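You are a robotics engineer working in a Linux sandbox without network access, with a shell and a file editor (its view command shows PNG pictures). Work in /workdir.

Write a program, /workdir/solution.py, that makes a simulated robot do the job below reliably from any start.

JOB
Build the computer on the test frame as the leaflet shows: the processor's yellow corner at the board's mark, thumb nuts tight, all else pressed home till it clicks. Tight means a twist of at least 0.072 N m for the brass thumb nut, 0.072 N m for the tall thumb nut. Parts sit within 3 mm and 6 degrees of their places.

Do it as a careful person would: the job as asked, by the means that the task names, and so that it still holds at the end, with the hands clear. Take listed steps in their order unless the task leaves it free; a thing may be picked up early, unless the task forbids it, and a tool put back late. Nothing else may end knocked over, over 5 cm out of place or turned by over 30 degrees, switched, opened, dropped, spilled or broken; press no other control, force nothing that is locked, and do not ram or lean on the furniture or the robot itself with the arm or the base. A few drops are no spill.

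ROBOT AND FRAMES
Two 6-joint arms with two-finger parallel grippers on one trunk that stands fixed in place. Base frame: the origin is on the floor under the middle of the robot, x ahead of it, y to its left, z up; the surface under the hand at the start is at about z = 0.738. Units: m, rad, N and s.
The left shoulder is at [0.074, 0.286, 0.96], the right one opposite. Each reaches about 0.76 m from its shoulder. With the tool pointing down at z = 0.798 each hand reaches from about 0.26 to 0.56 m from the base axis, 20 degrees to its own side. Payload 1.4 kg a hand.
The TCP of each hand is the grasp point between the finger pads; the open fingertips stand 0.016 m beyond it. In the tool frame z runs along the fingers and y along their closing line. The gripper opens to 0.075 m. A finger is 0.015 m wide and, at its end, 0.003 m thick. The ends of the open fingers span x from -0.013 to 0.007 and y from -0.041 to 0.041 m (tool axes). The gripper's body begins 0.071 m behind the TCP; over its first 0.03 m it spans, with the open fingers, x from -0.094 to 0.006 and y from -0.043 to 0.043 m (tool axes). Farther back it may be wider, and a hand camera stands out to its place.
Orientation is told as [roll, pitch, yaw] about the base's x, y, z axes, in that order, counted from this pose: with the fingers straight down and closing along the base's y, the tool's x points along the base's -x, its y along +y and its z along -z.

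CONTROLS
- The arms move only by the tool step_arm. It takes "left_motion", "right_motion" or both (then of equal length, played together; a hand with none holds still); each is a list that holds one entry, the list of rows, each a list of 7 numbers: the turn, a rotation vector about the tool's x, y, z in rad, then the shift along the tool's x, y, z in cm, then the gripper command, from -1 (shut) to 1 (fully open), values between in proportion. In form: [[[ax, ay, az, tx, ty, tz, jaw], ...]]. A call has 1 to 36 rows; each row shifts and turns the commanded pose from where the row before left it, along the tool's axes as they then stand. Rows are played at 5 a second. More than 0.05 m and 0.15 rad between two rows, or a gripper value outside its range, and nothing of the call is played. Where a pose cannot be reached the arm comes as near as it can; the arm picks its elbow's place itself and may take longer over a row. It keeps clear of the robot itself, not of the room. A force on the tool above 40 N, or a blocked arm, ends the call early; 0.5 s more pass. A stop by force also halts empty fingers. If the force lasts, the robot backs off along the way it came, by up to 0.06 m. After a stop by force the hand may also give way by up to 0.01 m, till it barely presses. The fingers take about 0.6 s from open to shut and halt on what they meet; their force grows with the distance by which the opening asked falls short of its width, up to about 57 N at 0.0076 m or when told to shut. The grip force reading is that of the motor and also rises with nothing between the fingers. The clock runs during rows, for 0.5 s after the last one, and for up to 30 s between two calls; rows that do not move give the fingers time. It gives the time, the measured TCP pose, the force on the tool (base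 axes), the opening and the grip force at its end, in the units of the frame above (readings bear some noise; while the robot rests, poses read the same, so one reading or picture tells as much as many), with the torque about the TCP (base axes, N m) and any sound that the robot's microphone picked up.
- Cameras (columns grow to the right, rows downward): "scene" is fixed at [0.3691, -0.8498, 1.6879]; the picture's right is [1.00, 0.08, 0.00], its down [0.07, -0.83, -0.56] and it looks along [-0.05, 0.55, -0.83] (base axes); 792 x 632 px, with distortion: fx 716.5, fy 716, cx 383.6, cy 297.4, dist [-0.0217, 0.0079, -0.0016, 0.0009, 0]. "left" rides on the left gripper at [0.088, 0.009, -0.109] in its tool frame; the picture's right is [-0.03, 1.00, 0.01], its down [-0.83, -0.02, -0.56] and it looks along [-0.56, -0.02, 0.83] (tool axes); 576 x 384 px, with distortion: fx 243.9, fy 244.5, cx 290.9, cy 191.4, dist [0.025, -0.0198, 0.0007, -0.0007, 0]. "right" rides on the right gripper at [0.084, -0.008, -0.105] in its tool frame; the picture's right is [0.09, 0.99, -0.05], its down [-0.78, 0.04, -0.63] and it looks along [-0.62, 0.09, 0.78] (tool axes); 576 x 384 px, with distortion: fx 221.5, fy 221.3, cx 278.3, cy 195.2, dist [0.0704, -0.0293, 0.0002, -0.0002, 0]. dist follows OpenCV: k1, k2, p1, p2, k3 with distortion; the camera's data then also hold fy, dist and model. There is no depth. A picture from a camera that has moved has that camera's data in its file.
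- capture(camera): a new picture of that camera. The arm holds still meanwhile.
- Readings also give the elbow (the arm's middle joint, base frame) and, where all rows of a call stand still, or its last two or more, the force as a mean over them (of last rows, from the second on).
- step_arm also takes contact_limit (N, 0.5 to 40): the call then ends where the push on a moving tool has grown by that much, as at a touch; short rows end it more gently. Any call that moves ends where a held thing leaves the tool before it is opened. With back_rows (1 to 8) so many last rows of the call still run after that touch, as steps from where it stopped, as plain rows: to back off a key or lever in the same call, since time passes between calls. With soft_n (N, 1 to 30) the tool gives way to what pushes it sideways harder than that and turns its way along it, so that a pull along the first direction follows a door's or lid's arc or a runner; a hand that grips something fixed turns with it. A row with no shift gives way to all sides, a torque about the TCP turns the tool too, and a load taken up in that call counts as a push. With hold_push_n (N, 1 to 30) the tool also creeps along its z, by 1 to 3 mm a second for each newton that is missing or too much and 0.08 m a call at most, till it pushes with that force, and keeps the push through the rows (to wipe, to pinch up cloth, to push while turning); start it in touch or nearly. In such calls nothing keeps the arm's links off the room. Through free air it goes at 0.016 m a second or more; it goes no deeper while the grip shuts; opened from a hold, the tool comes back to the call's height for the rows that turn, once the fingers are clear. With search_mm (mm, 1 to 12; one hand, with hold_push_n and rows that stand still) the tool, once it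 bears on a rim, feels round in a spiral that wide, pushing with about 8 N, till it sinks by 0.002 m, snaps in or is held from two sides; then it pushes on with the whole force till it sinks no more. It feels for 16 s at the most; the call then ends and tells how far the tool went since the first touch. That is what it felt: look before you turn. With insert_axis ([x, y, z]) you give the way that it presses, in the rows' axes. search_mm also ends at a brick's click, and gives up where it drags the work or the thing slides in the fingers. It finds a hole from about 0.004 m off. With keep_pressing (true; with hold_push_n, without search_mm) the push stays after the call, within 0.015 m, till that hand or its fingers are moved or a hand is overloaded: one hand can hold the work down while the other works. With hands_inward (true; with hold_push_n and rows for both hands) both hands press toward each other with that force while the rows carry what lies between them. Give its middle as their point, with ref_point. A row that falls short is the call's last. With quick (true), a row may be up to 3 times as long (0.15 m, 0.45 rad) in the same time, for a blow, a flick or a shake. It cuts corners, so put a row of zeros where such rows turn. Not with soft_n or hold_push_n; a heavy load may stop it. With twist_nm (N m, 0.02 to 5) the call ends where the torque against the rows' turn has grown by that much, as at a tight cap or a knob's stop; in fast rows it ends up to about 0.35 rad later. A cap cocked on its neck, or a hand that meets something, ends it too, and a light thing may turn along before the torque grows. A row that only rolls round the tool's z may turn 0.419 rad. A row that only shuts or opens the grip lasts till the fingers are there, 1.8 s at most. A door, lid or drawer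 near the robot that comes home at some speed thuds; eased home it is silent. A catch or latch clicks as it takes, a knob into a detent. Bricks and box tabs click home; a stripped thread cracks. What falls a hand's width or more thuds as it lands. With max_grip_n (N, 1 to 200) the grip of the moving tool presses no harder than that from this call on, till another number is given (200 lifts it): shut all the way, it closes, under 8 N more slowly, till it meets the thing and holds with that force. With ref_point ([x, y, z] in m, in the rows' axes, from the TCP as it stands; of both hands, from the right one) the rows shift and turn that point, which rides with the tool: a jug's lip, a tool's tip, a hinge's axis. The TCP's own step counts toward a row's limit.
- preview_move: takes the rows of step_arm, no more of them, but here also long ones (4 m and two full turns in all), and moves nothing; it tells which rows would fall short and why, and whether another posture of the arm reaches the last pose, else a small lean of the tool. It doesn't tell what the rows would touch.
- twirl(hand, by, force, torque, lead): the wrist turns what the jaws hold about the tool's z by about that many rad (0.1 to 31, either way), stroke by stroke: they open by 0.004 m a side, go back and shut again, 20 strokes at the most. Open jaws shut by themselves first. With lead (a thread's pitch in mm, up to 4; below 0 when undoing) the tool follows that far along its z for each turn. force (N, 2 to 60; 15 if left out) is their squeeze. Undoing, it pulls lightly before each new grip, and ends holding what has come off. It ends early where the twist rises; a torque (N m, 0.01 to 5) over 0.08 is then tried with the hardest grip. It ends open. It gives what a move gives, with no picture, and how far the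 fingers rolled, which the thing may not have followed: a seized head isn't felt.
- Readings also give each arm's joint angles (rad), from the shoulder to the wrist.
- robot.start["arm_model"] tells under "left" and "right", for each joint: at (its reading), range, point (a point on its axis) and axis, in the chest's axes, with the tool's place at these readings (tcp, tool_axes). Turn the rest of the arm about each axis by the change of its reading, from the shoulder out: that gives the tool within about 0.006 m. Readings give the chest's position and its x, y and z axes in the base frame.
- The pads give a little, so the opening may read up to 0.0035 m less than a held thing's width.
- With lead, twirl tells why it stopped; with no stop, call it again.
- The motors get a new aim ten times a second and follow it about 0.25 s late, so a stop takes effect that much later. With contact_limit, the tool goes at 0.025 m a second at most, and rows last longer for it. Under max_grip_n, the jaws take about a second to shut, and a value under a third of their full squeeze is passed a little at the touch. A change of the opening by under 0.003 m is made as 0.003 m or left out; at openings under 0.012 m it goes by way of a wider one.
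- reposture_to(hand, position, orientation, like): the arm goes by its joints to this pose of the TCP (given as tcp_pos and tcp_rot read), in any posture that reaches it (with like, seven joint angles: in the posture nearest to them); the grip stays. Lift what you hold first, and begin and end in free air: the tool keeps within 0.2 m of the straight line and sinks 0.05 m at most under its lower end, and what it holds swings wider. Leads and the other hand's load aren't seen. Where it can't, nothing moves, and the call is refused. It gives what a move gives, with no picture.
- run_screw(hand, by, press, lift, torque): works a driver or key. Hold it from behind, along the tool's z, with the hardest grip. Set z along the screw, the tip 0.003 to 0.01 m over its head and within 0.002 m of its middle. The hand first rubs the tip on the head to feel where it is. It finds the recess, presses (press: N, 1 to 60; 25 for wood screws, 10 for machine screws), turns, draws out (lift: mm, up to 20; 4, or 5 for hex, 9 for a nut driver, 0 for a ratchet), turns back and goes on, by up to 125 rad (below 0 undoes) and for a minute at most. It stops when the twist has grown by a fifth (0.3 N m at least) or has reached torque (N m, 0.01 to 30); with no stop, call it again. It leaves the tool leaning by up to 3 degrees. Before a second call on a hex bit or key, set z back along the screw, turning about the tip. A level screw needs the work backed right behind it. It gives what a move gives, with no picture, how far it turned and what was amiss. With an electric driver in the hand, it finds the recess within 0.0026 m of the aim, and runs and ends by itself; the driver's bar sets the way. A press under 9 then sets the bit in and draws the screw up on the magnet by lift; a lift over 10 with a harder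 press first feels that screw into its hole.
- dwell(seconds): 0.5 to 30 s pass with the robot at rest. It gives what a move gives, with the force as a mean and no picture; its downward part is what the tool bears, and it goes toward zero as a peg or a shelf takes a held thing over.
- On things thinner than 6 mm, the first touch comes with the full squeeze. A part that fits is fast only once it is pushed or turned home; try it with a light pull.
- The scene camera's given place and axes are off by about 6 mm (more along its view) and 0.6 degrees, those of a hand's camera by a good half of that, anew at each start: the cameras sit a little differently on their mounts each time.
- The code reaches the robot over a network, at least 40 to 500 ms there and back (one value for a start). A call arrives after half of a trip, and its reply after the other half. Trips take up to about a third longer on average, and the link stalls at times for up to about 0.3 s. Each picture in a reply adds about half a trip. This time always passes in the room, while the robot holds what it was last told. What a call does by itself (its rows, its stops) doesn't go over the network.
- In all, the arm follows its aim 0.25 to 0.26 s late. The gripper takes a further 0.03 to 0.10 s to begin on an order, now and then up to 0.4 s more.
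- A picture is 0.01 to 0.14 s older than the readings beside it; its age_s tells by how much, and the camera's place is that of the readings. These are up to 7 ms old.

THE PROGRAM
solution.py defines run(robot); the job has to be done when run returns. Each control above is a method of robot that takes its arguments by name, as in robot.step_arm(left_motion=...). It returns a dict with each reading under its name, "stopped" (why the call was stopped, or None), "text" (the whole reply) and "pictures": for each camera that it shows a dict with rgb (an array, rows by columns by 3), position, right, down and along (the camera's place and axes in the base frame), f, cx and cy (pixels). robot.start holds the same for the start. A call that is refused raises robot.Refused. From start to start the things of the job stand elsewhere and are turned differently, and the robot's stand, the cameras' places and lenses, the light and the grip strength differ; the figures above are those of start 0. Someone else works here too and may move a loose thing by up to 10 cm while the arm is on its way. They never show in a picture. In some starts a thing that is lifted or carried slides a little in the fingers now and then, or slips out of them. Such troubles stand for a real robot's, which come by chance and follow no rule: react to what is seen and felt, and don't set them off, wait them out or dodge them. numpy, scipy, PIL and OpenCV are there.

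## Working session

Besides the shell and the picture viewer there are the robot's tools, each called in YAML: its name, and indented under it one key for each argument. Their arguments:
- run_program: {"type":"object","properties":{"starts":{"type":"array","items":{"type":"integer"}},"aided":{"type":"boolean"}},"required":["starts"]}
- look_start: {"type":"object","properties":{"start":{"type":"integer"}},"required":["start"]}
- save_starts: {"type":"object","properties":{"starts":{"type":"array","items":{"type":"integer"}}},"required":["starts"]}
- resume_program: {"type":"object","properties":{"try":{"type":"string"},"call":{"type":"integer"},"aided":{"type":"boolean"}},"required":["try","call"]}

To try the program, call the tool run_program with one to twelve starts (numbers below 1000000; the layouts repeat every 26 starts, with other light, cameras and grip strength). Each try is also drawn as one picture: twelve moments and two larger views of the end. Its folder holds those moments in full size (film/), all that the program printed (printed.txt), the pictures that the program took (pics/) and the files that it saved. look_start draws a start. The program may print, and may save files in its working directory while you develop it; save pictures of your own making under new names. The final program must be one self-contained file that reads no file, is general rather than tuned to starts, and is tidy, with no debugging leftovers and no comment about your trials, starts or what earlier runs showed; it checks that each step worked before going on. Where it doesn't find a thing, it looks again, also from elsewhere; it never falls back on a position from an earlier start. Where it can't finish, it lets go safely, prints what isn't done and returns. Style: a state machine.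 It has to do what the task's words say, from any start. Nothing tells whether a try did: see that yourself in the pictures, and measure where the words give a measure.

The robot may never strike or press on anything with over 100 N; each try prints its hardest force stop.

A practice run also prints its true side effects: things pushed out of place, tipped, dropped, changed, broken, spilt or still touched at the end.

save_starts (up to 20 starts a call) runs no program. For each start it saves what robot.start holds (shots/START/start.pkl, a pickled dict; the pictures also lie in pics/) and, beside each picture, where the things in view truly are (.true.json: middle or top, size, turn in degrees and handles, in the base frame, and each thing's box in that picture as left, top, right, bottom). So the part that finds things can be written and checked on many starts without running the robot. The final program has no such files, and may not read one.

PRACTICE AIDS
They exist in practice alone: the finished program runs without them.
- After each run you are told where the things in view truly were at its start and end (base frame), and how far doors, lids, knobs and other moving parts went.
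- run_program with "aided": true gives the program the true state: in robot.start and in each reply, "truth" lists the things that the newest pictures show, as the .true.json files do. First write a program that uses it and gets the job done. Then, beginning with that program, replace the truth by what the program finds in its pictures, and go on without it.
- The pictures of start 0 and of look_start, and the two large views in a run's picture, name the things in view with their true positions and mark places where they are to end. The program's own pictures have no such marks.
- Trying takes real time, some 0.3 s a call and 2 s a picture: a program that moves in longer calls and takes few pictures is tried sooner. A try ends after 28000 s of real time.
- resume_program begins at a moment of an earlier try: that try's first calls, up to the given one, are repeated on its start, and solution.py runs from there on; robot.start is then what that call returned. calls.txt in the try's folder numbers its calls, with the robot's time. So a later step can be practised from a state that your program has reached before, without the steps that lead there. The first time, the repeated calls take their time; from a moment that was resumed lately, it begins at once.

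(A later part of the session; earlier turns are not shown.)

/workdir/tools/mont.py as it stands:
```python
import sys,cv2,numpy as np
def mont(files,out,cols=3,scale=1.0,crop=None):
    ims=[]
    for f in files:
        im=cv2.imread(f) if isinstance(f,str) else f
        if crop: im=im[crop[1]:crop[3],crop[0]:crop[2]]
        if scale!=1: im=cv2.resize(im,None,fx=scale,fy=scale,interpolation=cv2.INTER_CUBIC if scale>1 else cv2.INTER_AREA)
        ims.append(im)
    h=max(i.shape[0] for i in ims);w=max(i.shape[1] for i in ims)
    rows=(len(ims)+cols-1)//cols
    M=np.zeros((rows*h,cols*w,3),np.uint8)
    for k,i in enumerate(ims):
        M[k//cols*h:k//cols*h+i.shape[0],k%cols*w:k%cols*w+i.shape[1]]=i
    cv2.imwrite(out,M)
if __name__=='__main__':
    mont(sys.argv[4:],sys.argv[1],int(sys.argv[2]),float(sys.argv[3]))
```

View /workdir/v/a.png

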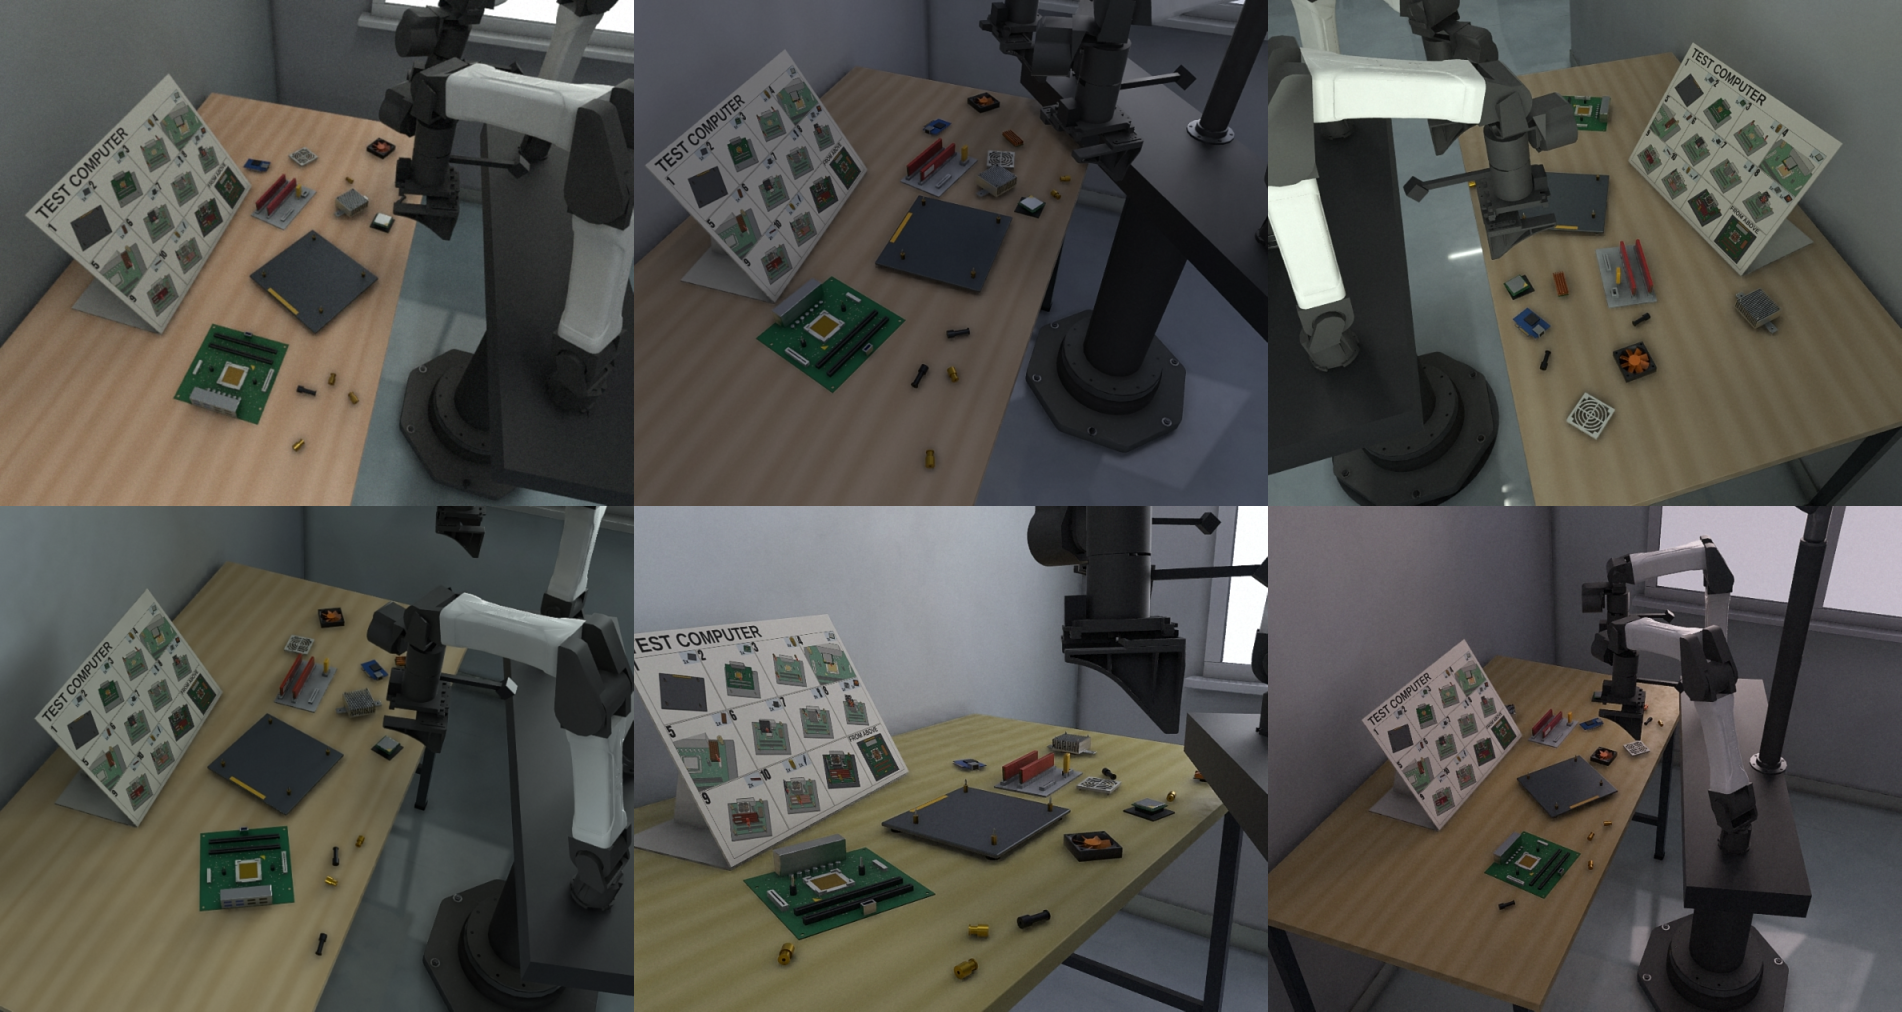

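```bash
cd /workdir; cat > tools/truth.py <<'E'
import json,pickle
def truth(s):
    T={}
    for c in ['scene','left','right']:
        for t in json.load(open(f'/workdir/shots/{s}/pics/000_{c}.true.json'))['things']:
            T[(t['name'],tuple(t['centre']))]=t
    return [T[k] for k in sorted(T)]
def start(s): return pickle.load(open(f'/workdir/shots/{s}/start.pkl','rb'))
E
python3 - <<'E'
import sys; sys.path.insert(0,'tools')
from truth import *
import collections, numpy as np
D=collections.defaultdict(list)
for s in range(26):
    T=truth(s); d=start(s)
    print(s,len(T),d['pictures']['scene']['position'],d['pictures']['scene']['f'],d['pictures']['left']['f'],d['pictures']['right']['f'],d['pictures']['scene']['rgb'].shape,d['pictures']['left']['rgb'].shape,d['chest position'], d['chest axes'][0])
    for t in T: D[t['name']].append((s,t))
for n,L in D.items():
    c=np.array([t['centre'] for s,t in L])
    dl=np.hypot(c[:,0]-0.06,c[:,1]-0.3); dr=np.hypot(c[:,0]-0.06,c[:,1]+0.3)
    print(n,len(L),c.min(0),c.max(0),'tilts',sorted(set(t['tilt'] for s,t in L)),'dl',dl.min().round(2),dl.max().round(2),'dr',dr.min().round(2),dr.max().round(2),'dmin',np.minimum(dl,dr).max().round(2))
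for n in ['test frame','mainboard']:
    for s,t in D[n]: print(n,s,t['centre'],t['size'],t['yaw'])
E
python3 tools/mont.py v/a.png 3 0.8 shots/{7,8,9,10,11,12}/pics/000_scene.png
```

```text
0 16 [ 0.3691 -0.8498  1.6879] 716.5 243.9 221.5 (632, 792, 3) (384, 576, 3) [-0.0001, 0.0, 0.9599] [1.0, -0.0005, 0.0]
1 16 [0.379  0.6816 1.5535] 594.2 261.5 250.8 (632, 792, 3) (384, 576, 3) [-0.0001, -0.0001, 0.96] [1.0, 0.0, 0.0]
2 16 [0.7779 0.7373 1.4575] 688.8 237.4 224.4 (632, 792, 3) (384, 576, 3) [0.0, -0.0001, 0.96] [1.0, 0.0, 0.0]
3 16 [ 0.3011 -0.8287  1.5456] 665.0 231.4 239.8 (632, 792, 3) (384, 576, 3) [0.0001, 0.0001, 0.9599] [1.0, 0.0001, 0.0]
4 16 [0.4029 0.9441 1.8292] 874.5 244.4 214.1 (632, 792, 3) (384, 576, 3) [-0.0, 0.0001, 0.96] [1.0, -0.0003, 0.0]
5 16 [0.3966 0.652  1.0736] 839.0 224.3 203.8 (632, 792, 3) (384, 576, 3) [-0.0002, 0.0001, 0.9598] [1.0, 0.0, 0.0]
6 16 [0.2695 1.399  1.8513] 844.9 249.4 230.2 (632, 792, 3) (384, 576, 3) [-0.0, 0.0, 0.9601] [1.0, 0.0, 0.0]
7 16 [ 0.3636 -0.7056  1.5057] 630.3 205.7 226.7 (632, 792, 3) (384, 576, 3) [-0.0001, -0.0, 0.9601] [1.0, -0.0004, 0.0]
8 16 [0.0996 0.9279 1.7285] 836.6 223.3 225.2 (632, 792, 3) (384, 576, 3) [-0.0, 0.0, 0.96] [1.0, 0.0, 0.0]
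9 16 [0.3407 0.5703 1.57  ] 696.3 196.7 250.2 (632, 792, 3) (384, 576, 3) [-0.0, 0.0, 0.9598] [1.0, 0.0, 0.0]
10 16 [ 0.271  -0.4835  1.6792] 788.0 186.2 238.4 (632, 792, 3) (384, 576, 3) [0.0001, -0.0001, 0.9602] [1.0, -0.0004, 0.0]
11 16 [0.374  0.8742 1.7878] 847.3 227.3 250.9 (632, 792, 3) (384, 576, 3) [-0.0, 0.0, 0.9599] [1.0, -0.0003, 0.0]
12 16 [ 0.1917 -0.5836  1.6474] 638.3 234.6 241.2 (632, 792, 3) (384, 576, 3) [0.0001, 0.0, 0.96] [1.0, 0.0, 0.0]
13 16 [0.0318 0.7721 1.4824] 851.3 214.8 201.6 (632, 792, 3) (384, 576, 3) [-0.0, -0.0001, 0.9599] [1.0, -0.0002, 0.0]
14 16 [ 0.0144 -1.0067  1.7214] 861.9 214.1 216.2 (632, 792, 3) (384, 576, 3) [0.0001, -0.0002, 0.9601] [1.0, 0.0002, 0.0]
15 16 [0.412  0.8074 1.4523] 585.6 227.3 205.4 (632, 792, 3) (384, 576, 3) [-0.0001, -0.0, 0.96] [1.0, 0.0, 0.0]
16 16 [0.2524 0.8779 1.4179] 780.8 250.4 216.9 (632, 792, 3) (384, 576, 3) [-0.0001, -0.0001, 0.9599] [1.0, 0.0, 0.0]
17 16 [0.205  0.7936 1.4771] 660.3 195.0 225.5 (632, 792, 3) (384, 576, 3) [-0.0001, -0.0002, 0.9599] [1.0, 0.0001, 0.0]
18 16 [-0.0628  1.0414  1.6792] 870.5 232.0 237.6 (632, 792, 3) (384, 576, 3) [-0.0001, 0.0001, 0.9598] [1.0, 0.0, 0.0]
19 16 [0.4874 0.9534 1.3174] 719.9 213.3 229.1 (632, 792, 3) (384, 576, 3) [0.0, -0.0001, 0.9599] [1.0, -0.0002, 0.0]
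20 16 [ 0.2265 -0.6526  1.5782] 816.3 256.0 207.3 (632, 792, 3) (384, 576, 3) [-0.0002, 0.0, 0.9597] [1.0, 0.0, 0.0]
21 16 [-0.0258  1.1693  1.6368] 888.0 194.2 201.9 (632, 792, 3) (384, 576, 3) [0.0002, 0.0001, 0.9601] [1.0, 0.0, 0.0]
22 16 [-0.1572  1.0327  1.5809] 870.5 242.6 263.4 (632, 792, 3) (384, 576, 3) [0.0001, 0.0001, 0.96] [1.0, -0.0003, 0.0]
23 16 [0.3906 0.721  1.5218] 592.9 234.1 223.7 (632, 792, 3) (384, 576, 3) [0.0002, 0.0002, 0.9601] [1.0, 0.0, 0.0]
24 16 [-0.0841  0.8789  1.3984] 642.0 214.2 256.1 (632, 792, 3) (384, 576, 3) [-0.0, 0.0001, 0.9598] [1.0, 0.0, 0.0]
25 16 [0.1359 0.9275 1.4208] 682.8 195.0 238.9 (632, 792, 3) (384, 576, 3) [0.0001, 0.0001, 0.9602] [1.0, 0.0002, 0.0]
brass thumb nut 104 [ 0.19  -0.411  0.736] [0.683 0.571 0.756] tilts [0, 90] dl 0.25 0.78 dr 0.15 0.95 dmin 0.63
cooling fan 26 [ 0.26  -0.473  0.737] [ 0.758 -0.103  0.757] tilts [0] dl 0.48 0.93 dr 0.24 0.71 dmin 0.71
fan guard 26 [ 0.281 -0.597  0.735] [ 0.69  -0.031  0.755] tilts [0] dl 0.53 0.95 dr 0.25 0.65 dmin 0.65
heat sink 26 [ 0.333 -0.639  0.747] [0.764 0.095 0.767] tilts [0] dl 0.49 0.98 dr 0.34 0.71 dmin 0.71
mainboard 26 [ 0.434 -0.018  0.745] [0.762 0.641 0.765] tilts [0] dl 0.39 0.72 dr 0.61 1.04 dmin 0.72
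memory module 52 [ 0.397 -0.459  0.75 ] [0.725 0.148 0.769] tilts [0, 1, 2, 3, 5] dl 0.53 0.87 dr 0.37 0.74 dmin 0.68
network card 26 [ 0.262 -0.517  0.735] [0.76  0.243 0.755] tilts [90] dl 0.21 0.94 dr 0.28 0.71 dmin 0.71
processor 26 [ 0.231 -0.551  0.743] [0.707 0.073 0.764] tilts [0] dl 0.38 0.98 dr 0.17 0.65 dmin 0.65
storage module 26 [ 0.106 -0.472  0.737] [0.665 0.421 0.757] tilts [0] dl 0.3 0.97 dr 0.15 0.82 dmin 0.62
tall thumb nut 52 [ 0.252 -0.499  0.736] [0.657 0.541 0.756] tilts [80, 88] dl 0.29 0.84 dr 0.19 0.89 dmin 0.6
test frame 26 [ 0.433 -0.232  0.748] [0.62  0.342 0.768] tilts [0] dl 0.41 0.68 dr 0.42 0.77 dmin 0.63
test frame 0 [0.433, -0.068, 0.756] [0.199, 0.189, 0.035] 169.0
test frame 1 [0.504, 0.085, 0.763] [0.197, 0.187, 0.035] -34.0
test frame 2 [0.52, 0.021, 0.766] [0.207, 0.197, 0.037] -130.0
test frame 3 [0.502, 0.044, 0.754] [0.199, 0.189, 0.035] 158.0
test frame 4 [0.62, 0.019, 0.768] [0.202, 0.192, 0.036] -28.0
test frame 5 [0.476, -0.232, 0.749] [0.198, 0.188, 0.035] -119.0
test frame 6 [0.456, 0.007, 0.766] [0.197, 0.188, 0.035] 38.0
test frame 7 [0.527, 0.138, 0.767] [0.198, 0.188, 0.035] 166.0
test frame 8 [0.537, 0.026, 0.748] [0.204, 0.194, 0.036] -96.0
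test frame 9 [0.56, -0.034, 0.751] [0.204, 0.194, 0.036] 162.0
test frame 10 [0.472, 0.342, 0.762] [0.2, 0.19, 0.035] 45.0
test frame 11 [0.457, -0.063, 0.75] [0.205, 0.195, 0.036] 164.0
test frame 12 [0.558, -0.025, 0.767] [0.195, 0.185, 0.034] -71.0
test frame 13 [0.535, 0.157, 0.763] [0.201, 0.191, 0.035] -116.0
test frame 14 [0.53, 0.086, 0.767] [0.197, 0.188, 0.035] -75.0
test frame 15 [0.447, 0.011, 0.759] [0.208, 0.198, 0.037] 157.0
test frame 16 [0.505, 0.079, 0.755] [0.195, 0.186, 0.034] -109.0
test frame 17 [0.523, 0.054, 0.763] [0.2, 0.191, 0.035] -2.0
test frame 18 [0.48, 0.141, 0.75] [0.209, 0.199, 0.037] -83.0
test frame 19 [0.517, 0.052, 0.76] [0.204, 0.195, 0.036] -84.0
test frame 20 [0.542, 0.063, 0.757] [0.194, 0.185, 0.034] -71.0
test frame 21 [0.463, 0.136, 0.76] [0.205, 0.195, 0.036] -87.0
test frame 22 [0.553, 0.124, 0.761] [0.195, 0.186, 0.034] -90.0
test frame 23 [0.469, 0.077, 0.752] [0.21, 0.2, 0.037] -2.0
test frame 24 [0.51, 0.221, 0.761] [0.194, 0.185, 0.034] -101.0
test frame 25 [0.565, 0.275, 0.766] [0.198, 0.189, 0.035] 7.0
mainboard 0 [0.434, 0.176, 0.753] [0.161, 0.161, 0.03] -168.0
mainboard 1 [0.606, 0.316, 0.76] [0.159, 0.159, 0.03] -6.0
mainboard 2 [0.762, 0.15, 0.763] [0.168, 0.168, 0.031] -146.0
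mainboard 3 [0.642, 0.385, 0.752] [0.161, 0.161, 0.03] -113.0
mainboard 4 [0.63, 0.268, 0.765] [0.163, 0.163, 0.03] 14.0
mainboard 5 [0.616, -0.018, 0.747] [0.16, 0.16, 0.03] -137.0
mainboard 6 [0.498, 0.291, 0.764] [0.16, 0.16, 0.03] -114.0
mainboard 7 [0.577, 0.402, 0.764] [0.16, 0.16, 0.03] -178.0
mainboard 8 [0.562, 0.392, 0.745] [0.165, 0.165, 0.031] -95.0
mainboard 9 [0.633, 0.218, 0.749] [0.165, 0.165, 0.031] 174.0
mainboard 10 [0.506, 0.641, 0.76] [0.162, 0.162, 0.03] -138.0
mainboard 11 [0.605, 0.188, 0.748] [0.166, 0.166, 0.031] 175.0
mainboard 12 [0.609, 0.262, 0.764] [0.158, 0.158, 0.029] 70.0
mainboard 13 [0.594, 0.402, 0.761] [0.162, 0.162, 0.03] 152.0
mainboard 14 [0.57, 0.368, 0.764] [0.16, 0.16, 0.03] 72.0
mainboard 15 [0.577, 0.265, 0.756] [0.168, 0.168, 0.031] -27.0
mainboard 16 [0.599, 0.394, 0.753] [0.158, 0.158, 0.029] 113.0
mainboard 17 [0.571, 0.297, 0.761] [0.162, 0.162, 0.03] 81.0
mainboard 18 [0.488, 0.469, 0.747] [0.169, 0.169, 0.031] -84.0
mainboard 19 [0.607, 0.396, 0.757] [0.166, 0.166, 0.031] -86.0
mainboard 20 [0.601, 0.475, 0.755] [0.157, 0.157, 0.029] 53.0
mainboard 21 [0.499, 0.439, 0.757] [0.166, 0.166, 0.031] -94.0
mainboard 22 [0.579, 0.4, 0.758] [0.158, 0.158, 0.029] 104.0
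mainboard 23 [0.554, 0.351, 0.75] [0.17, 0.17, 0.032] 7.0
mainboard 24 [0.637, 0.489, 0.759] [0.157, 0.157, 0.029] -148.0
mainboard 25 [0.584, 0.51, 0.764] [0.161, 0.161, 0.03] 129.0
```

View /workdir/v/a.png

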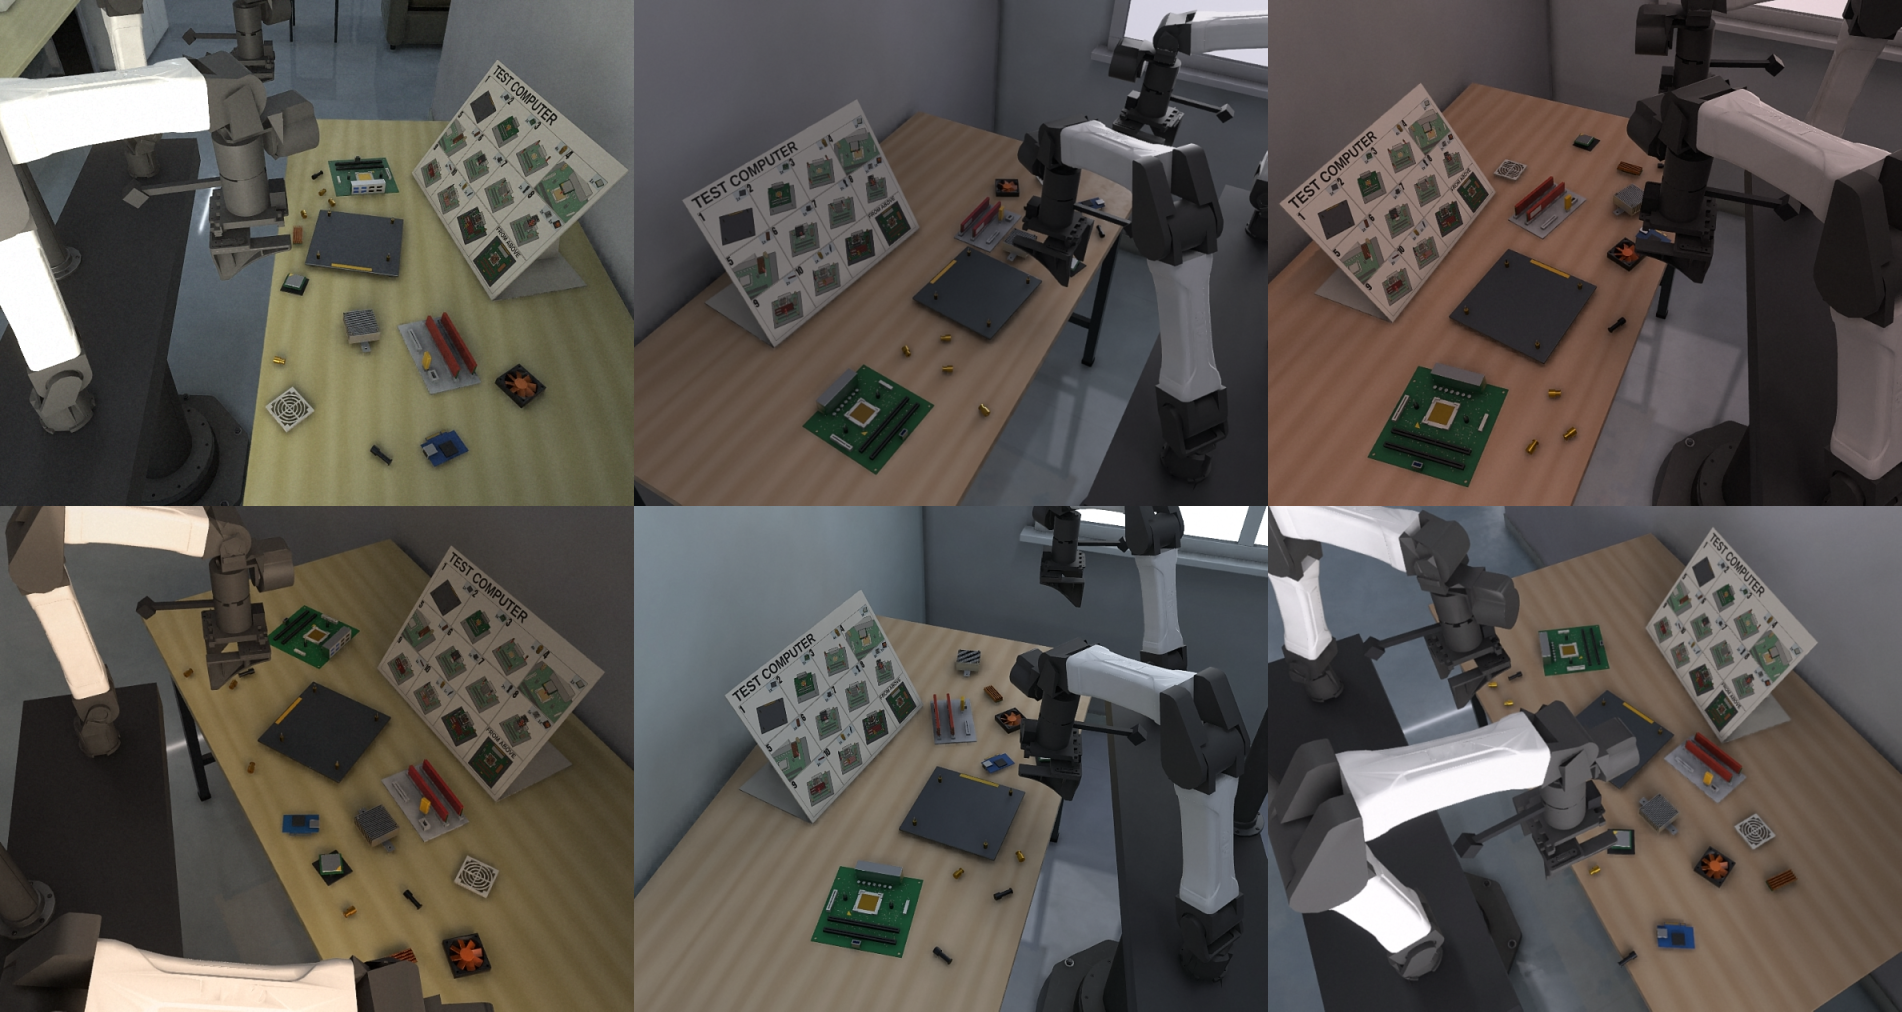

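```bash
cd /workdir; python3 - <<'E'
import cv2
im=cv2.imread('shots/5/pics/000_scene.png')
cv2.imwrite('v/a.png',cv2.resize(im[130:470,0:360],None,fx=4,fy=4,interpolation=cv2.INTER_CUBIC))
cv2.imwrite('v/b.png',cv2.resize(im[270:610,120:740],None,fx=3,fy=3,interpolation=cv2.INTER_CUBIC))
E
```

```text
(no output)
```

View /workdir/v/a.png

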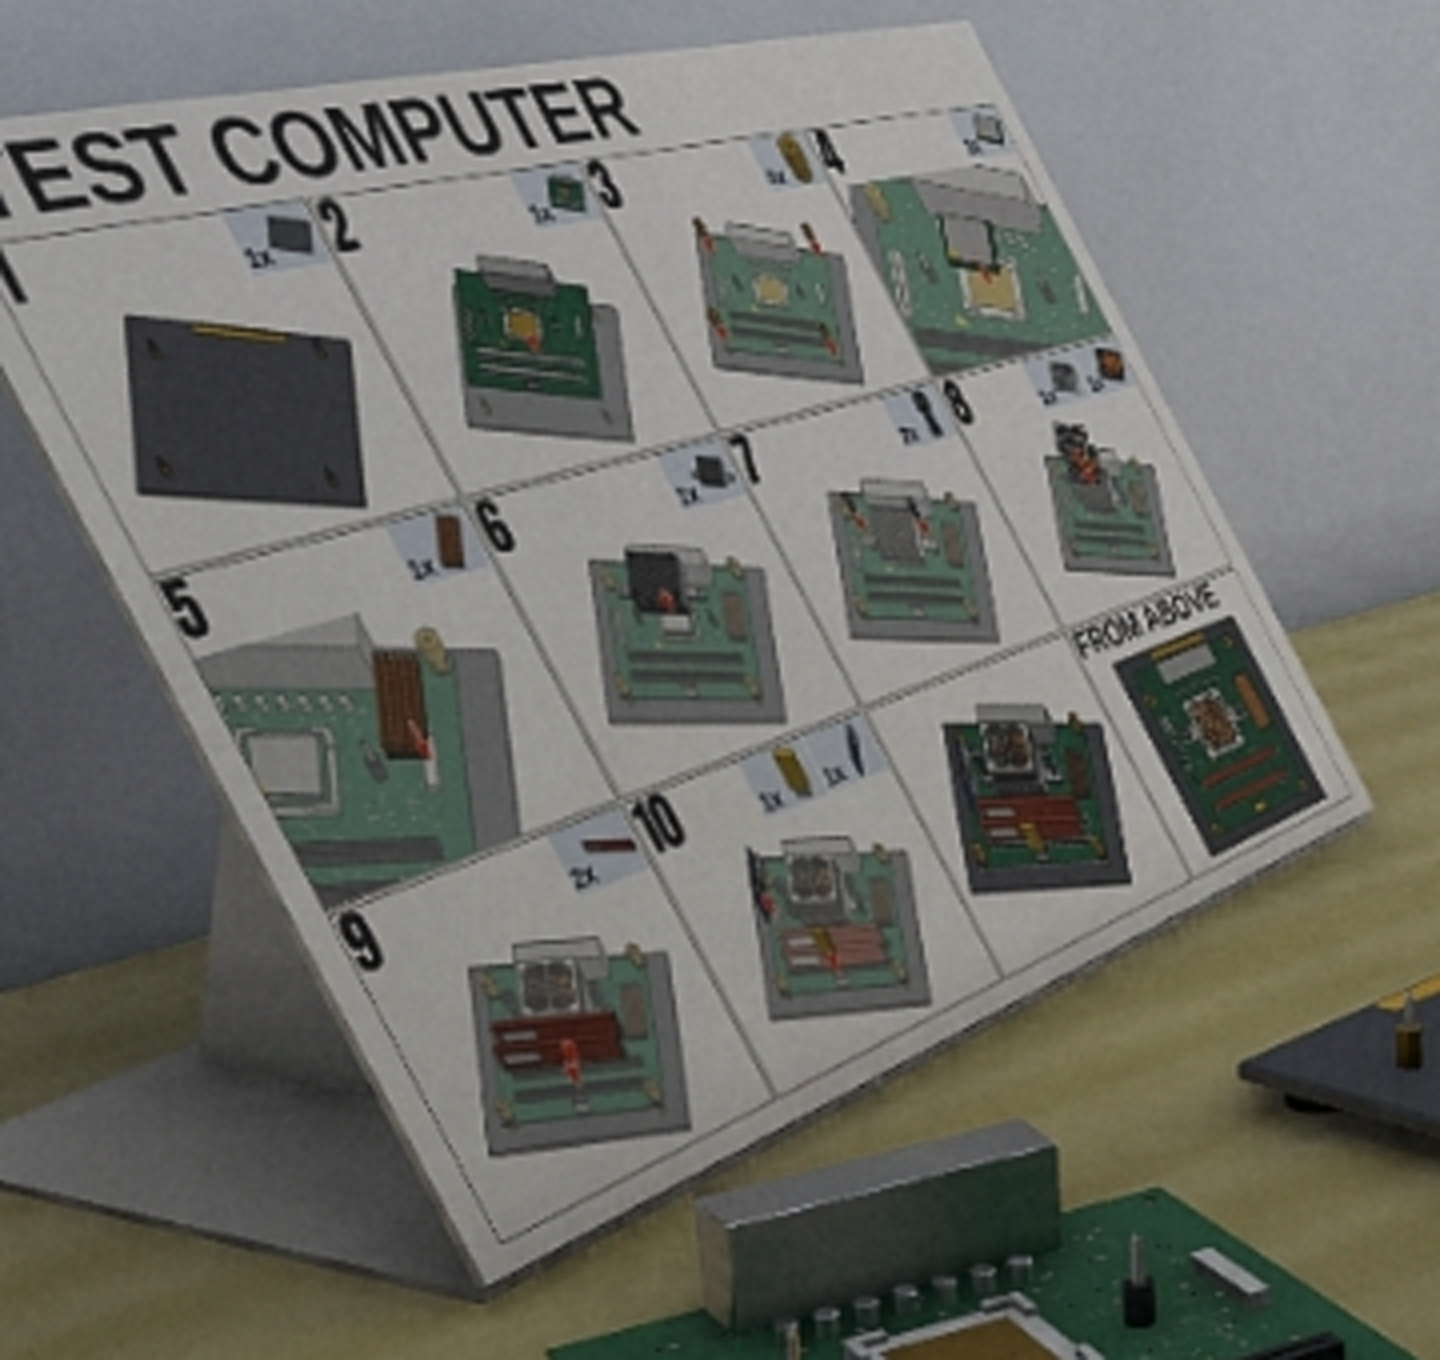

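View /workdir/v/b.png

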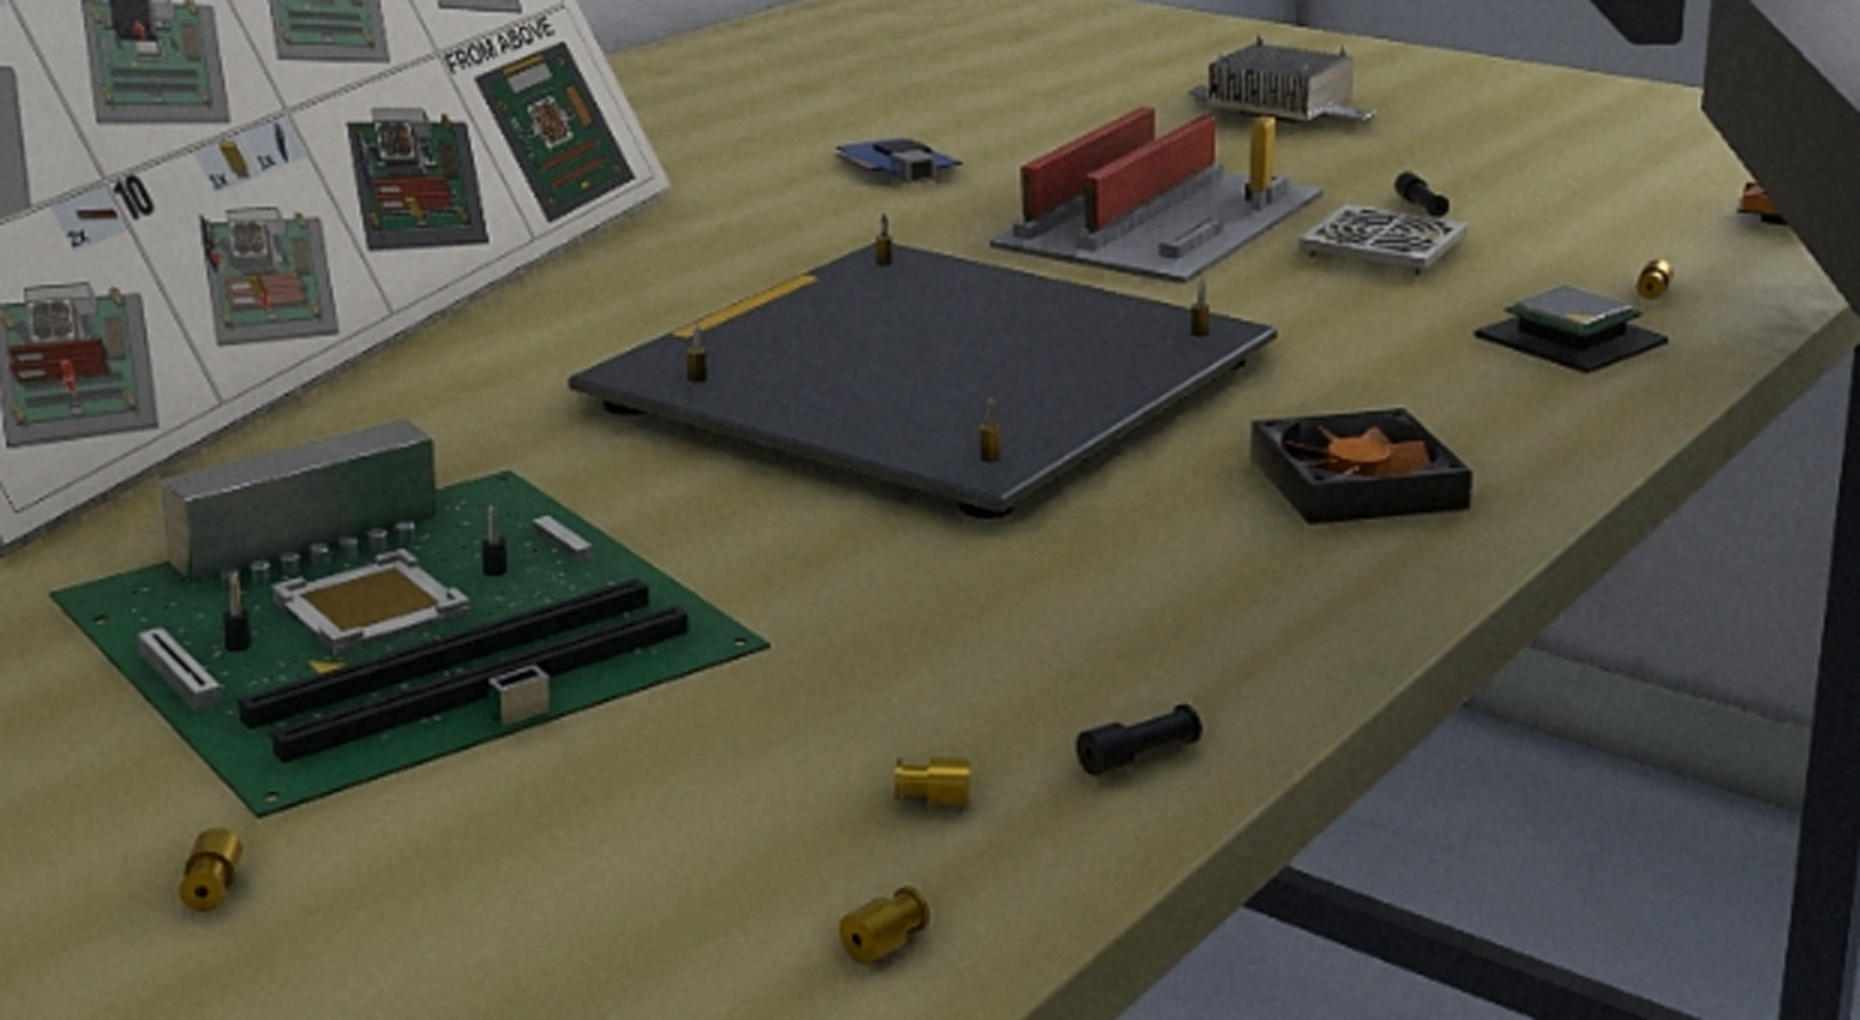

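look_start:
  start: 5

```text
clock: 0.0
left_tcp_pos: [0.2744, -0.0026, 0.9536]
left_tcp_rot: [-0.003, -0.012, -0.005]
left_force: [0.5, 0.5, 0.7]
left_ft_torque: [-0.01, -0.04, 0.0]
left_opening: 0.075
left_gripper_force: 0.0
left_joint angles: [0.867, 0.485, 0.0, 1.321, 1.325, 1.578, 0.862]
left_elbow: [0.1532, 0.191, 1.193]
right_tcp_pos: [0.2574, -0.3666, 1.0214]
right_tcp_rot: [0.0, -0.002, 0.012]
right_force: [-0.1, -0.8, 1.1]
right_ft_torque: [-0.02, 0.01, -0.02]
right_opening: 0.075
right_gripper_force: 0.1
right_joint angles: [-0.267, -0.073, 0.0, 1.731, 1.482, 1.571, -0.279]
right_elbow: [0.061, -0.2999, 1.223]
chest position: [-0.0002, 0.0001, 0.9598]
chest axes: [[1.0, 0.0, 0.0], [0.0, 1.0, 0.0], [0.0, 0.0, 1.0]]
pictures: runs/003_start5/pics/000_scene.png, runs/003_start5/pics/000_right.png, runs/003_start5/pics/000_left.png
```

View /workdir/runs/003_start5/pics/000_scene.png

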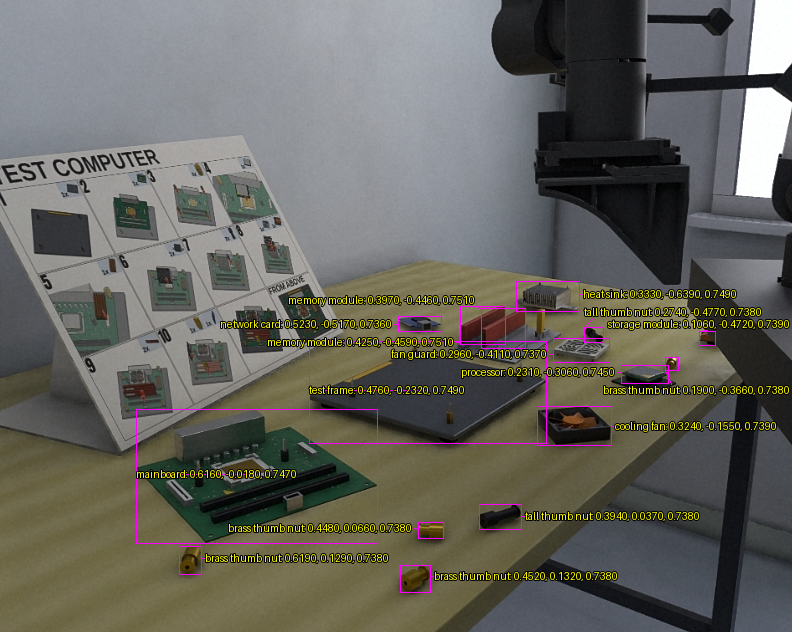

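```bash
cd /workdir; ls runs runs/*; cat > solution.py <<'E'
import numpy as np, os, sys, time
def run(robot):
    print(os.getcwd(), sys.version, os.cpu_count(), [m for m in dir(robot) if not m.startswith('_')])
    print(robot.start.keys())
    print(robot.start.get('truth'))
    t=time.time()
    r=robot.step_arm(left_motion=[[[0,0,0,-1,0,0,1]]*5])
    print(time.time()-t)
    print(r['text']); print(r.keys(), r['pictures'].keys())
    t=time.time()
    r=robot.capture(camera='left')
    print(time.time()-t)
    print(r['text']); print(r.keys(), r['pictures'].keys())
    t=time.time()
    r=robot.preview_move(left_motion=[[[0,0,0,-50,0,0,1]]])
    print(time.time()-t)
    print(r['text']); print(r.keys())
    t=time.time()
    r=robot.dwell(seconds=1)
    print(time.time()-t)
    print(r['text']); print(r.keys())
E
```

```text
runs:
003_start5

runs/003_start5:
pics
```

run_program:
  starts: [5]
  aided: true

```text
start 5: the program ran to its end; ended at 4 s after 4 calls; force stops 0; side effects: none; picture: runs/004_start5/film.png
truly, at the start (base frame, m): test frame middle [0.476, -0.232, 0.749], turned -119.0 degrees; mainboard middle [0.616, -0.018, 0.747], turned -137.0 degrees; processor middle [0.231, -0.306, 0.745], turned -134.0 degrees; heat sink middle [0.333, -0.639, 0.749], turned 153.0 degrees; brass thumb nut middle [0.19, -0.366, 0.738], turned 71.0 degrees; brass thumb nut middle [0.448, 0.066, 0.738], turned 2.0 degrees; brass thumb nut middle [0.452, 0.132, 0.738], turned -129.0 degrees; brass thumb nut middle [0.619, 0.129, 0.738], turned 99.0 degrees; storage module middle [0.106, -0.472, 0.739], turned 75.0 degrees; tall thumb nut middle [0.274, -0.477, 0.738], turned 110.0 degrees; tall thumb nut middle [0.394, 0.037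, 0.738], turned -141.0 degrees; cooling fan middle [0.324, -0.155, 0.739], turned 18.0 degrees; fan guard middle [0.296, -0.411, 0.737], turned 156.0 degrees; memory module middle [0.397, -0.446, 0.751], turned 65.0 degrees; memory module middle [0.425, -0.459, 0.751], turned 65.0 degrees; network card middle [0.523, -0.517, 0.736], turned -57.0 degrees
truly, at the end (base frame, m): test frame middle [0.476, -0.232, 0.749], turned -119.0 degrees; mainboard middle [0.616, -0.018, 0.747], turned -137.0 degrees; processor middle [0.231, -0.306, 0.745], turned -134.0 degrees; heat sink middle [0.333, -0.639, 0.749], turned 153.0 degrees; brass thumb nut middle [0.19, -0.366, 0.738], turned 71.0 degrees; brass thumb nut middle [0.448, 0.066, 0.738], turned 2.0 degrees; brass thumb nut middle [0.452, 0.132, 0.738], turned -129.0 degrees; brass thumb nut middle [0.619, 0.129, 0.738], turned 99.0 degrees; storage module middle [0.106, -0.472, 0.739], turned 75.0 degrees; tall thumb nut middle [0.274, -0.477, 0.738], turned 110.0 degrees; tall thumb nut middle [0.394, 0.037, 0.738], turned -141.0 degrees; cooling fan middle [0.324, -0.155, 0.739], turned 18.0 degrees; fan guard middle [0.296, -0.411, 0.737], turned 156.0 degrees; memory module middle [0.397, -0.446, 0.751], turned 65.0 degrees; memory module middle [0.425, -0.459, 0.751], turned 65.0 degrees; network card middle [0.523, -0.517, 0.736], turned -57.0 degrees
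8, 1.173]
right_tcp_pos: [0.2574, -0.3664, 1.0214]
right_tcp_rot: [0.0, -0.002, 0.012]
right_force: [0.5, -0.5, 0.2]
right_ft_torque: [-0.03, -0.02, 0.0]
right_opening: 0.075
right_gripper_force: 0.1
right_joint angles: [-0.267, -0.073, 0.0, 1.731, 1.482, 1.569, -0.279]
right_elbow: [0.061, -0.2999, 1.223]
left joints allow a turn about the tool's z of: [2.967, -1.222]
chest position: [-0.0002, 0.0001, 0.9598]
chest axes: [[1.0, 0.0, 0.0], [0.0, 1.0, 0.0], [0.0, 0.0, 1.0]]
dict_keys(['stopped', 'text', 'clock', 'left_tcp_pos', 'left_tcp_rot', 'left_force', 'left_ft_torque', 'left_opening', 'left_gripper_force', 'left_joint angles', 'left_elbow', 'right_tcp_pos', 'right_tcp_rot', 'right_force', 'right_ft_torque', 'right_opening', 'right_gripper_force', 'right_joint angles', 'right_elbow', "left joints allow a turn about the tool's z of", 'chest position', 'chest axes', 'truth', 'pictures']) dict_keys([])
0.46187615394592285
taken
dict_keys(['stopped', 'text', 'taken', 'truth', 'pictures']) dict_keys(['left'])
0.14183712005615234
left hand would fall short: row 1 (row 1: joint 4 at its end (1 is at the shoulder); short by 0.459 m and 0.0 rad; no clear posture reaches the last pose from here)
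dict_keys(['stopped', 'text', 'left hand would fall short', 'truth', 'pictures'])
0.566636323928833
clock: 3.5
left_tcp_pos: [0.3233, -0.0042, 0.9564]
left_tcp_rot: [-0.011, -0.023, -0.002]
left_force: [-4.5, 3.7, -2.3]
left_mean force: [-4.9, 3.99, -2.0]
left_ft_torque: [-0.04, -0.07, 0.08]
left_opening: 0.075
left_gripper_force: 0.0
left_joint angles: [0.784, 0.632, 0.0, 1.082, 1.405, 1.58, 0.782]
left_elbow: [0.184, 0.1759, 1.1731]
right_tcp_pos: [0.2574, -0.3664, 1.0214]
right_tcp_rot: [0.0, -0.002, 0.012]
right_force: [0.4, -0.1, 0.0]
right_mean force: [0.08, 0.03, 0.03]
right_ft_torque: [0.0, 0.02, 0.0]
right_opening: 0.075
right_gripper_force: 0.1
right_joint angles: [-0.267, -0.073, 0.0, 1.731, 1.482, 1.569, -0.279]
right_elbow: [0.061, -0.2999, 1.223]
chest position: [-0.0002, 0.0001, 0.9598]
chest axes: [[1.0, 0.0, 0.0], [0.0, 1.0, 0.0], [0.0, 0.0, 1.0]]
dict_keys(['stopped', 'text', 'clock', 'left_tcp_pos', 'left_tcp_rot', 'left_force', 'left_mean force', 'left_ft_torque', 'left_opening', 'left_gripper_force', 'left_joint angles', 'left_elbow', 'right_tcp_pos', 'right_tcp_rot', 'right_force', 'right_mean force', 'right_ft_torque', 'right_opening', 'right_gripper_force', 'right_joint angles', 'right_elbow', 'chest position', 'chest axes', 'truth', 'pictures'])
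```

```bash
cd /workdir; ls -R runs/004_start5; head -c 5000 runs/004_start5/printed.txt; cat runs/004_start5/calls.txt; df -h /workdir
```

```text
runs/004_start5:
calls.txt
film
film.png
pics
printed.txt
solution.py

runs/004_start5/film:
00_0s.png
01_0s.png
02_0s.png
03_0s.png
04_0s.png
05_0s.png
06_4s.png
07_4s.png
08_4s.png
09_4s.png
10_4s.png
11_4s.png

runs/004_start5/pics:
000_left.json
000_left.png
000_right.json
000_right.png
000_scene.json
000_scene.png
002_left.json
002_left.png
/workdir/runs/004_start5 3.13.15 (main, Aug  5 2026, 12:25:43) [GCC 15.3.0] 2 ['Refused', 'start']
dict_keys(['stopped', 'text', 'clock', 'left_tcp_pos', 'left_tcp_rot', 'left_force', 'left_ft_torque', 'left_opening', 'left_gripper_force', 'left_joint angles', 'left_elbow', 'right_tcp_pos', 'right_tcp_rot', 'right_force', 'right_ft_torque', 'right_opening', 'right_gripper_force', 'right_joint angles', 'right_elbow', 'chest position', 'chest axes', 'truth', 'pictures', 'arm_model'])
[{'name': 'test frame', 'centre': [0.476, -0.232, 0.749], 'size': [0.198, 0.188, 0.035], 'yaw': -119.0, 'tilt': 0, 'foot_top_z': [0.732, 0.767]}, {'name': 'mainboard', 'centre': [0.616, -0.018, 0.747], 'size': [0.16, 0.16, 0.03], 'yaw': -137.0, 'tilt': 0, 'foot_top_z': [0.732, 0.762]}, {'name': 'processor', 'centre': [0.231, -0.306, 0.745], 'size': [0.038, 0.038, 0.004], 'yaw': -134.0, 'tilt': 0, 'foot_top_z': [0.743, 0.747]}, {'name': 'heat sink', 'centre': [0.333, -0.639, 0.749], 'size': [0.1, 0.057, 0.034], 'yaw': 153.0, 'tilt': 0, 'foot_top_z': [0.732, 0.766]}, {'name': 'brass thumb nut', 'centre': [0.19, -0.366, 0.738], 'size': [0.012, 0.012, 0.019], 'yaw': 71.0, 'tilt': 90, 'foot_top_z': [0.732, 0.744]}, {'name': 'brass thumb nut', 'centre': [0.448, 0.066, 0.738], 'size': [0.012, 0.012, 0.019], 'yaw':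 2.0, 'tilt': 90, 'foot_top_z': [0.732, 0.744]}, {'name': 'brass thumb nut', 'centre': [0.452, 0.132, 0.738], 'size': [0.012, 0.012, 0.019], 'yaw': -129.0, 'tilt': 90, 'foot_top_z': [0.732, 0.744]}, {'name': 'brass thumb nut', 'centre': [0.619, 0.129, 0.738], 'size': [0.012, 0.012, 0.019], 'yaw': 99.0, 'tilt': 90, 'foot_top_z': [0.732, 0.744]}, {'name': 'storage module', 'centre': [0.106, -0.472, 0.739], 'size': [0.021, 0.057, 0.014], 'yaw': 75.0, 'tilt': 0, 'foot_top_z': [0.732, 0.746]}, {'name': 'tall thumb nut', 'centre': [0.274, -0.477, 0.738], 'size': [0.012, 0.012, 0.034], 'yaw': 110.0, 'tilt': 88, 'foot_top_z': [0.731, 0.744]}, {'name': 'tall thumb nut', 'centre': [0.394, 0.037, 0.738], 'size': [0.012, 0.012, 0.034], 'yaw': -141.0, 'tilt': 88, 'foot_top_z': [0.731, 0.744]}, {'name': 'cooling fan', 'centre': [0.324, -0.155, 0.739], 'size': [0.057, 0.057, 0.014], 'yaw': 18.0, 'tilt': 0, 'foot_top_z': [0.732, 0.746]}, {'name': 'fan guard', 'centre': [0.296, -0.411, 0.737], 'size': [0.057, 0.057, 0.009], 'yaw': 156.0, 'tilt': 0, 'foot_top_z': [0.732, 0.741]}, {'name': 'memory module', 'centre': [0.397, -0.446, 0.751], 'size': [0.125, 0.007, 0.031], 'yaw': 65.0, 'tilt': 3, 'foot_top_z': [0.735, 0.767]}, {'name': 'memory module', 'centre': [0.425, -0.459, 0.751], 'size': [0.125, 0.007, 0.031], 'yaw': 65.0, 'tilt': 3, 'foot_top_z': [0.735, 0.767]}, {'name': 'network card', 'centre': [0.523, -0.517, 0.736], 'size': [0.011, 0.065, 0.043], 'yaw': -57.0, 'tilt': 90, 'foot_top_z': [0.729, 0.744]}]
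0.6692895889282227
clock: 1.6
left_tcp_pos: [0.3232, -0.0042, 0.9564]
left_tcp_rot: [-0.01, -0.021, -0.002]
left_force: [-4.5, 5.6, -2.5]
left_ft_torque: [-0.04, -0.05, 0.05]
left_opening: 0.075
left_gripper_force: 0.0
left_joint angles: [0.784, 0.632, 0.0, 1.082, 1.407, 1.58, 0.782]
left_elbow: [0.1849, 0.1758, 1.173]
right_tcp_pos: [0.2574, -0.3664, 1.0214]
right_tcp_rot: [0.0, -0.002, 0.012]
right_force: [0.5, -0.5, 0.2]
right_ft_torque: [-0.03, -0.02, 0.0]
right_opening: 0.075
right_gripper_force: 0.1
right_joint angles: [-0.267, -0.073, 0.0, 1.731, 1.482, 1.569, -0.279]
right_elbow: [0.061, -0.2999, 1.223]
left joints allow a turn about the tool's z of: [2.967, -1.222]
chest position: [-0.0002, 0.0001, 0.9598]
chest axes: [[1.0, 0.0, 0.0], [0.0, 1.0, 0.0], [0.0, 0.0, 1.0]]
dict_keys(['stopped', 'text', 'clock', 'left_tcp_pos', 'left_tcp_rot', 'left_force', 'left_ft_torque', 'left_opening', 'left_gripper_force', 'left_joint angles', 'left_elbow', 'right_tcp_pos', 'right_tcp_rot', 'right_force', 'right_ft_torque', 'right_opening', 'right_gripper_force', 'right_joint angles', 'right_elbow', "left joints allow a turn about the tool's z of", 'chest position', 'chest axes', 'truth', 'pictures']) dict_keys([])
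0.46187615394592285
taken
dict_keys(['stopped', 'text', 'taken', 'truth', 'pictures']) dict_keys(['left'])
0.14183712005615234
left hand would fall short: row 1 (row 1: joint 4 at its end (1 is at the shoulder); short by 0.459 m and 0.0 rad; no clear posture reaches the last pose from here)
dict_keys(['stopped', 'text', 'left hand would fall short', 'truth', 'pictures'])
0.566636323928833
clock: 3.5
left_tcp_pos: [0.3233, -0.0042, 0.9564]
left_tcp_rot: [-0.011, -0.023, -0.002]
left_force: [-4.5, 3.7, -2.3]
left_mean force: [-4.9, 3.99, -2.0]
left_ft_torque: [-0.04, -0.07, 0.08]
left_opening: 0.075
left_gripper_force: 0.0
left_joint angles: [0.784, 0.632, 0.0, 1.082, 1.405, 1.58, 0.782]
left_elbow: [0.184, 0.1759, 1.1731]
right_tcp_pos: [0.2574, -0.3664, 1.0214]
right_tcp_rot: [0.0, -0.002, 0.012]
right_force: [0.4, -0.1, 0.0]
right_mean force: [0.08, 0.03, 0.03]
right_ft_torque: [0.0, 0.02, 0.0]
right_opening: 0.075
right_gripper_force1 1.6 s step_arm
2 1.7 s capture
3 1.9 s preview_move
4 3.5 s dwell
Filesystem      Size  Used Avail Use% Mounted on
/dev/vda        252G  1.5G   80G   2% /
```

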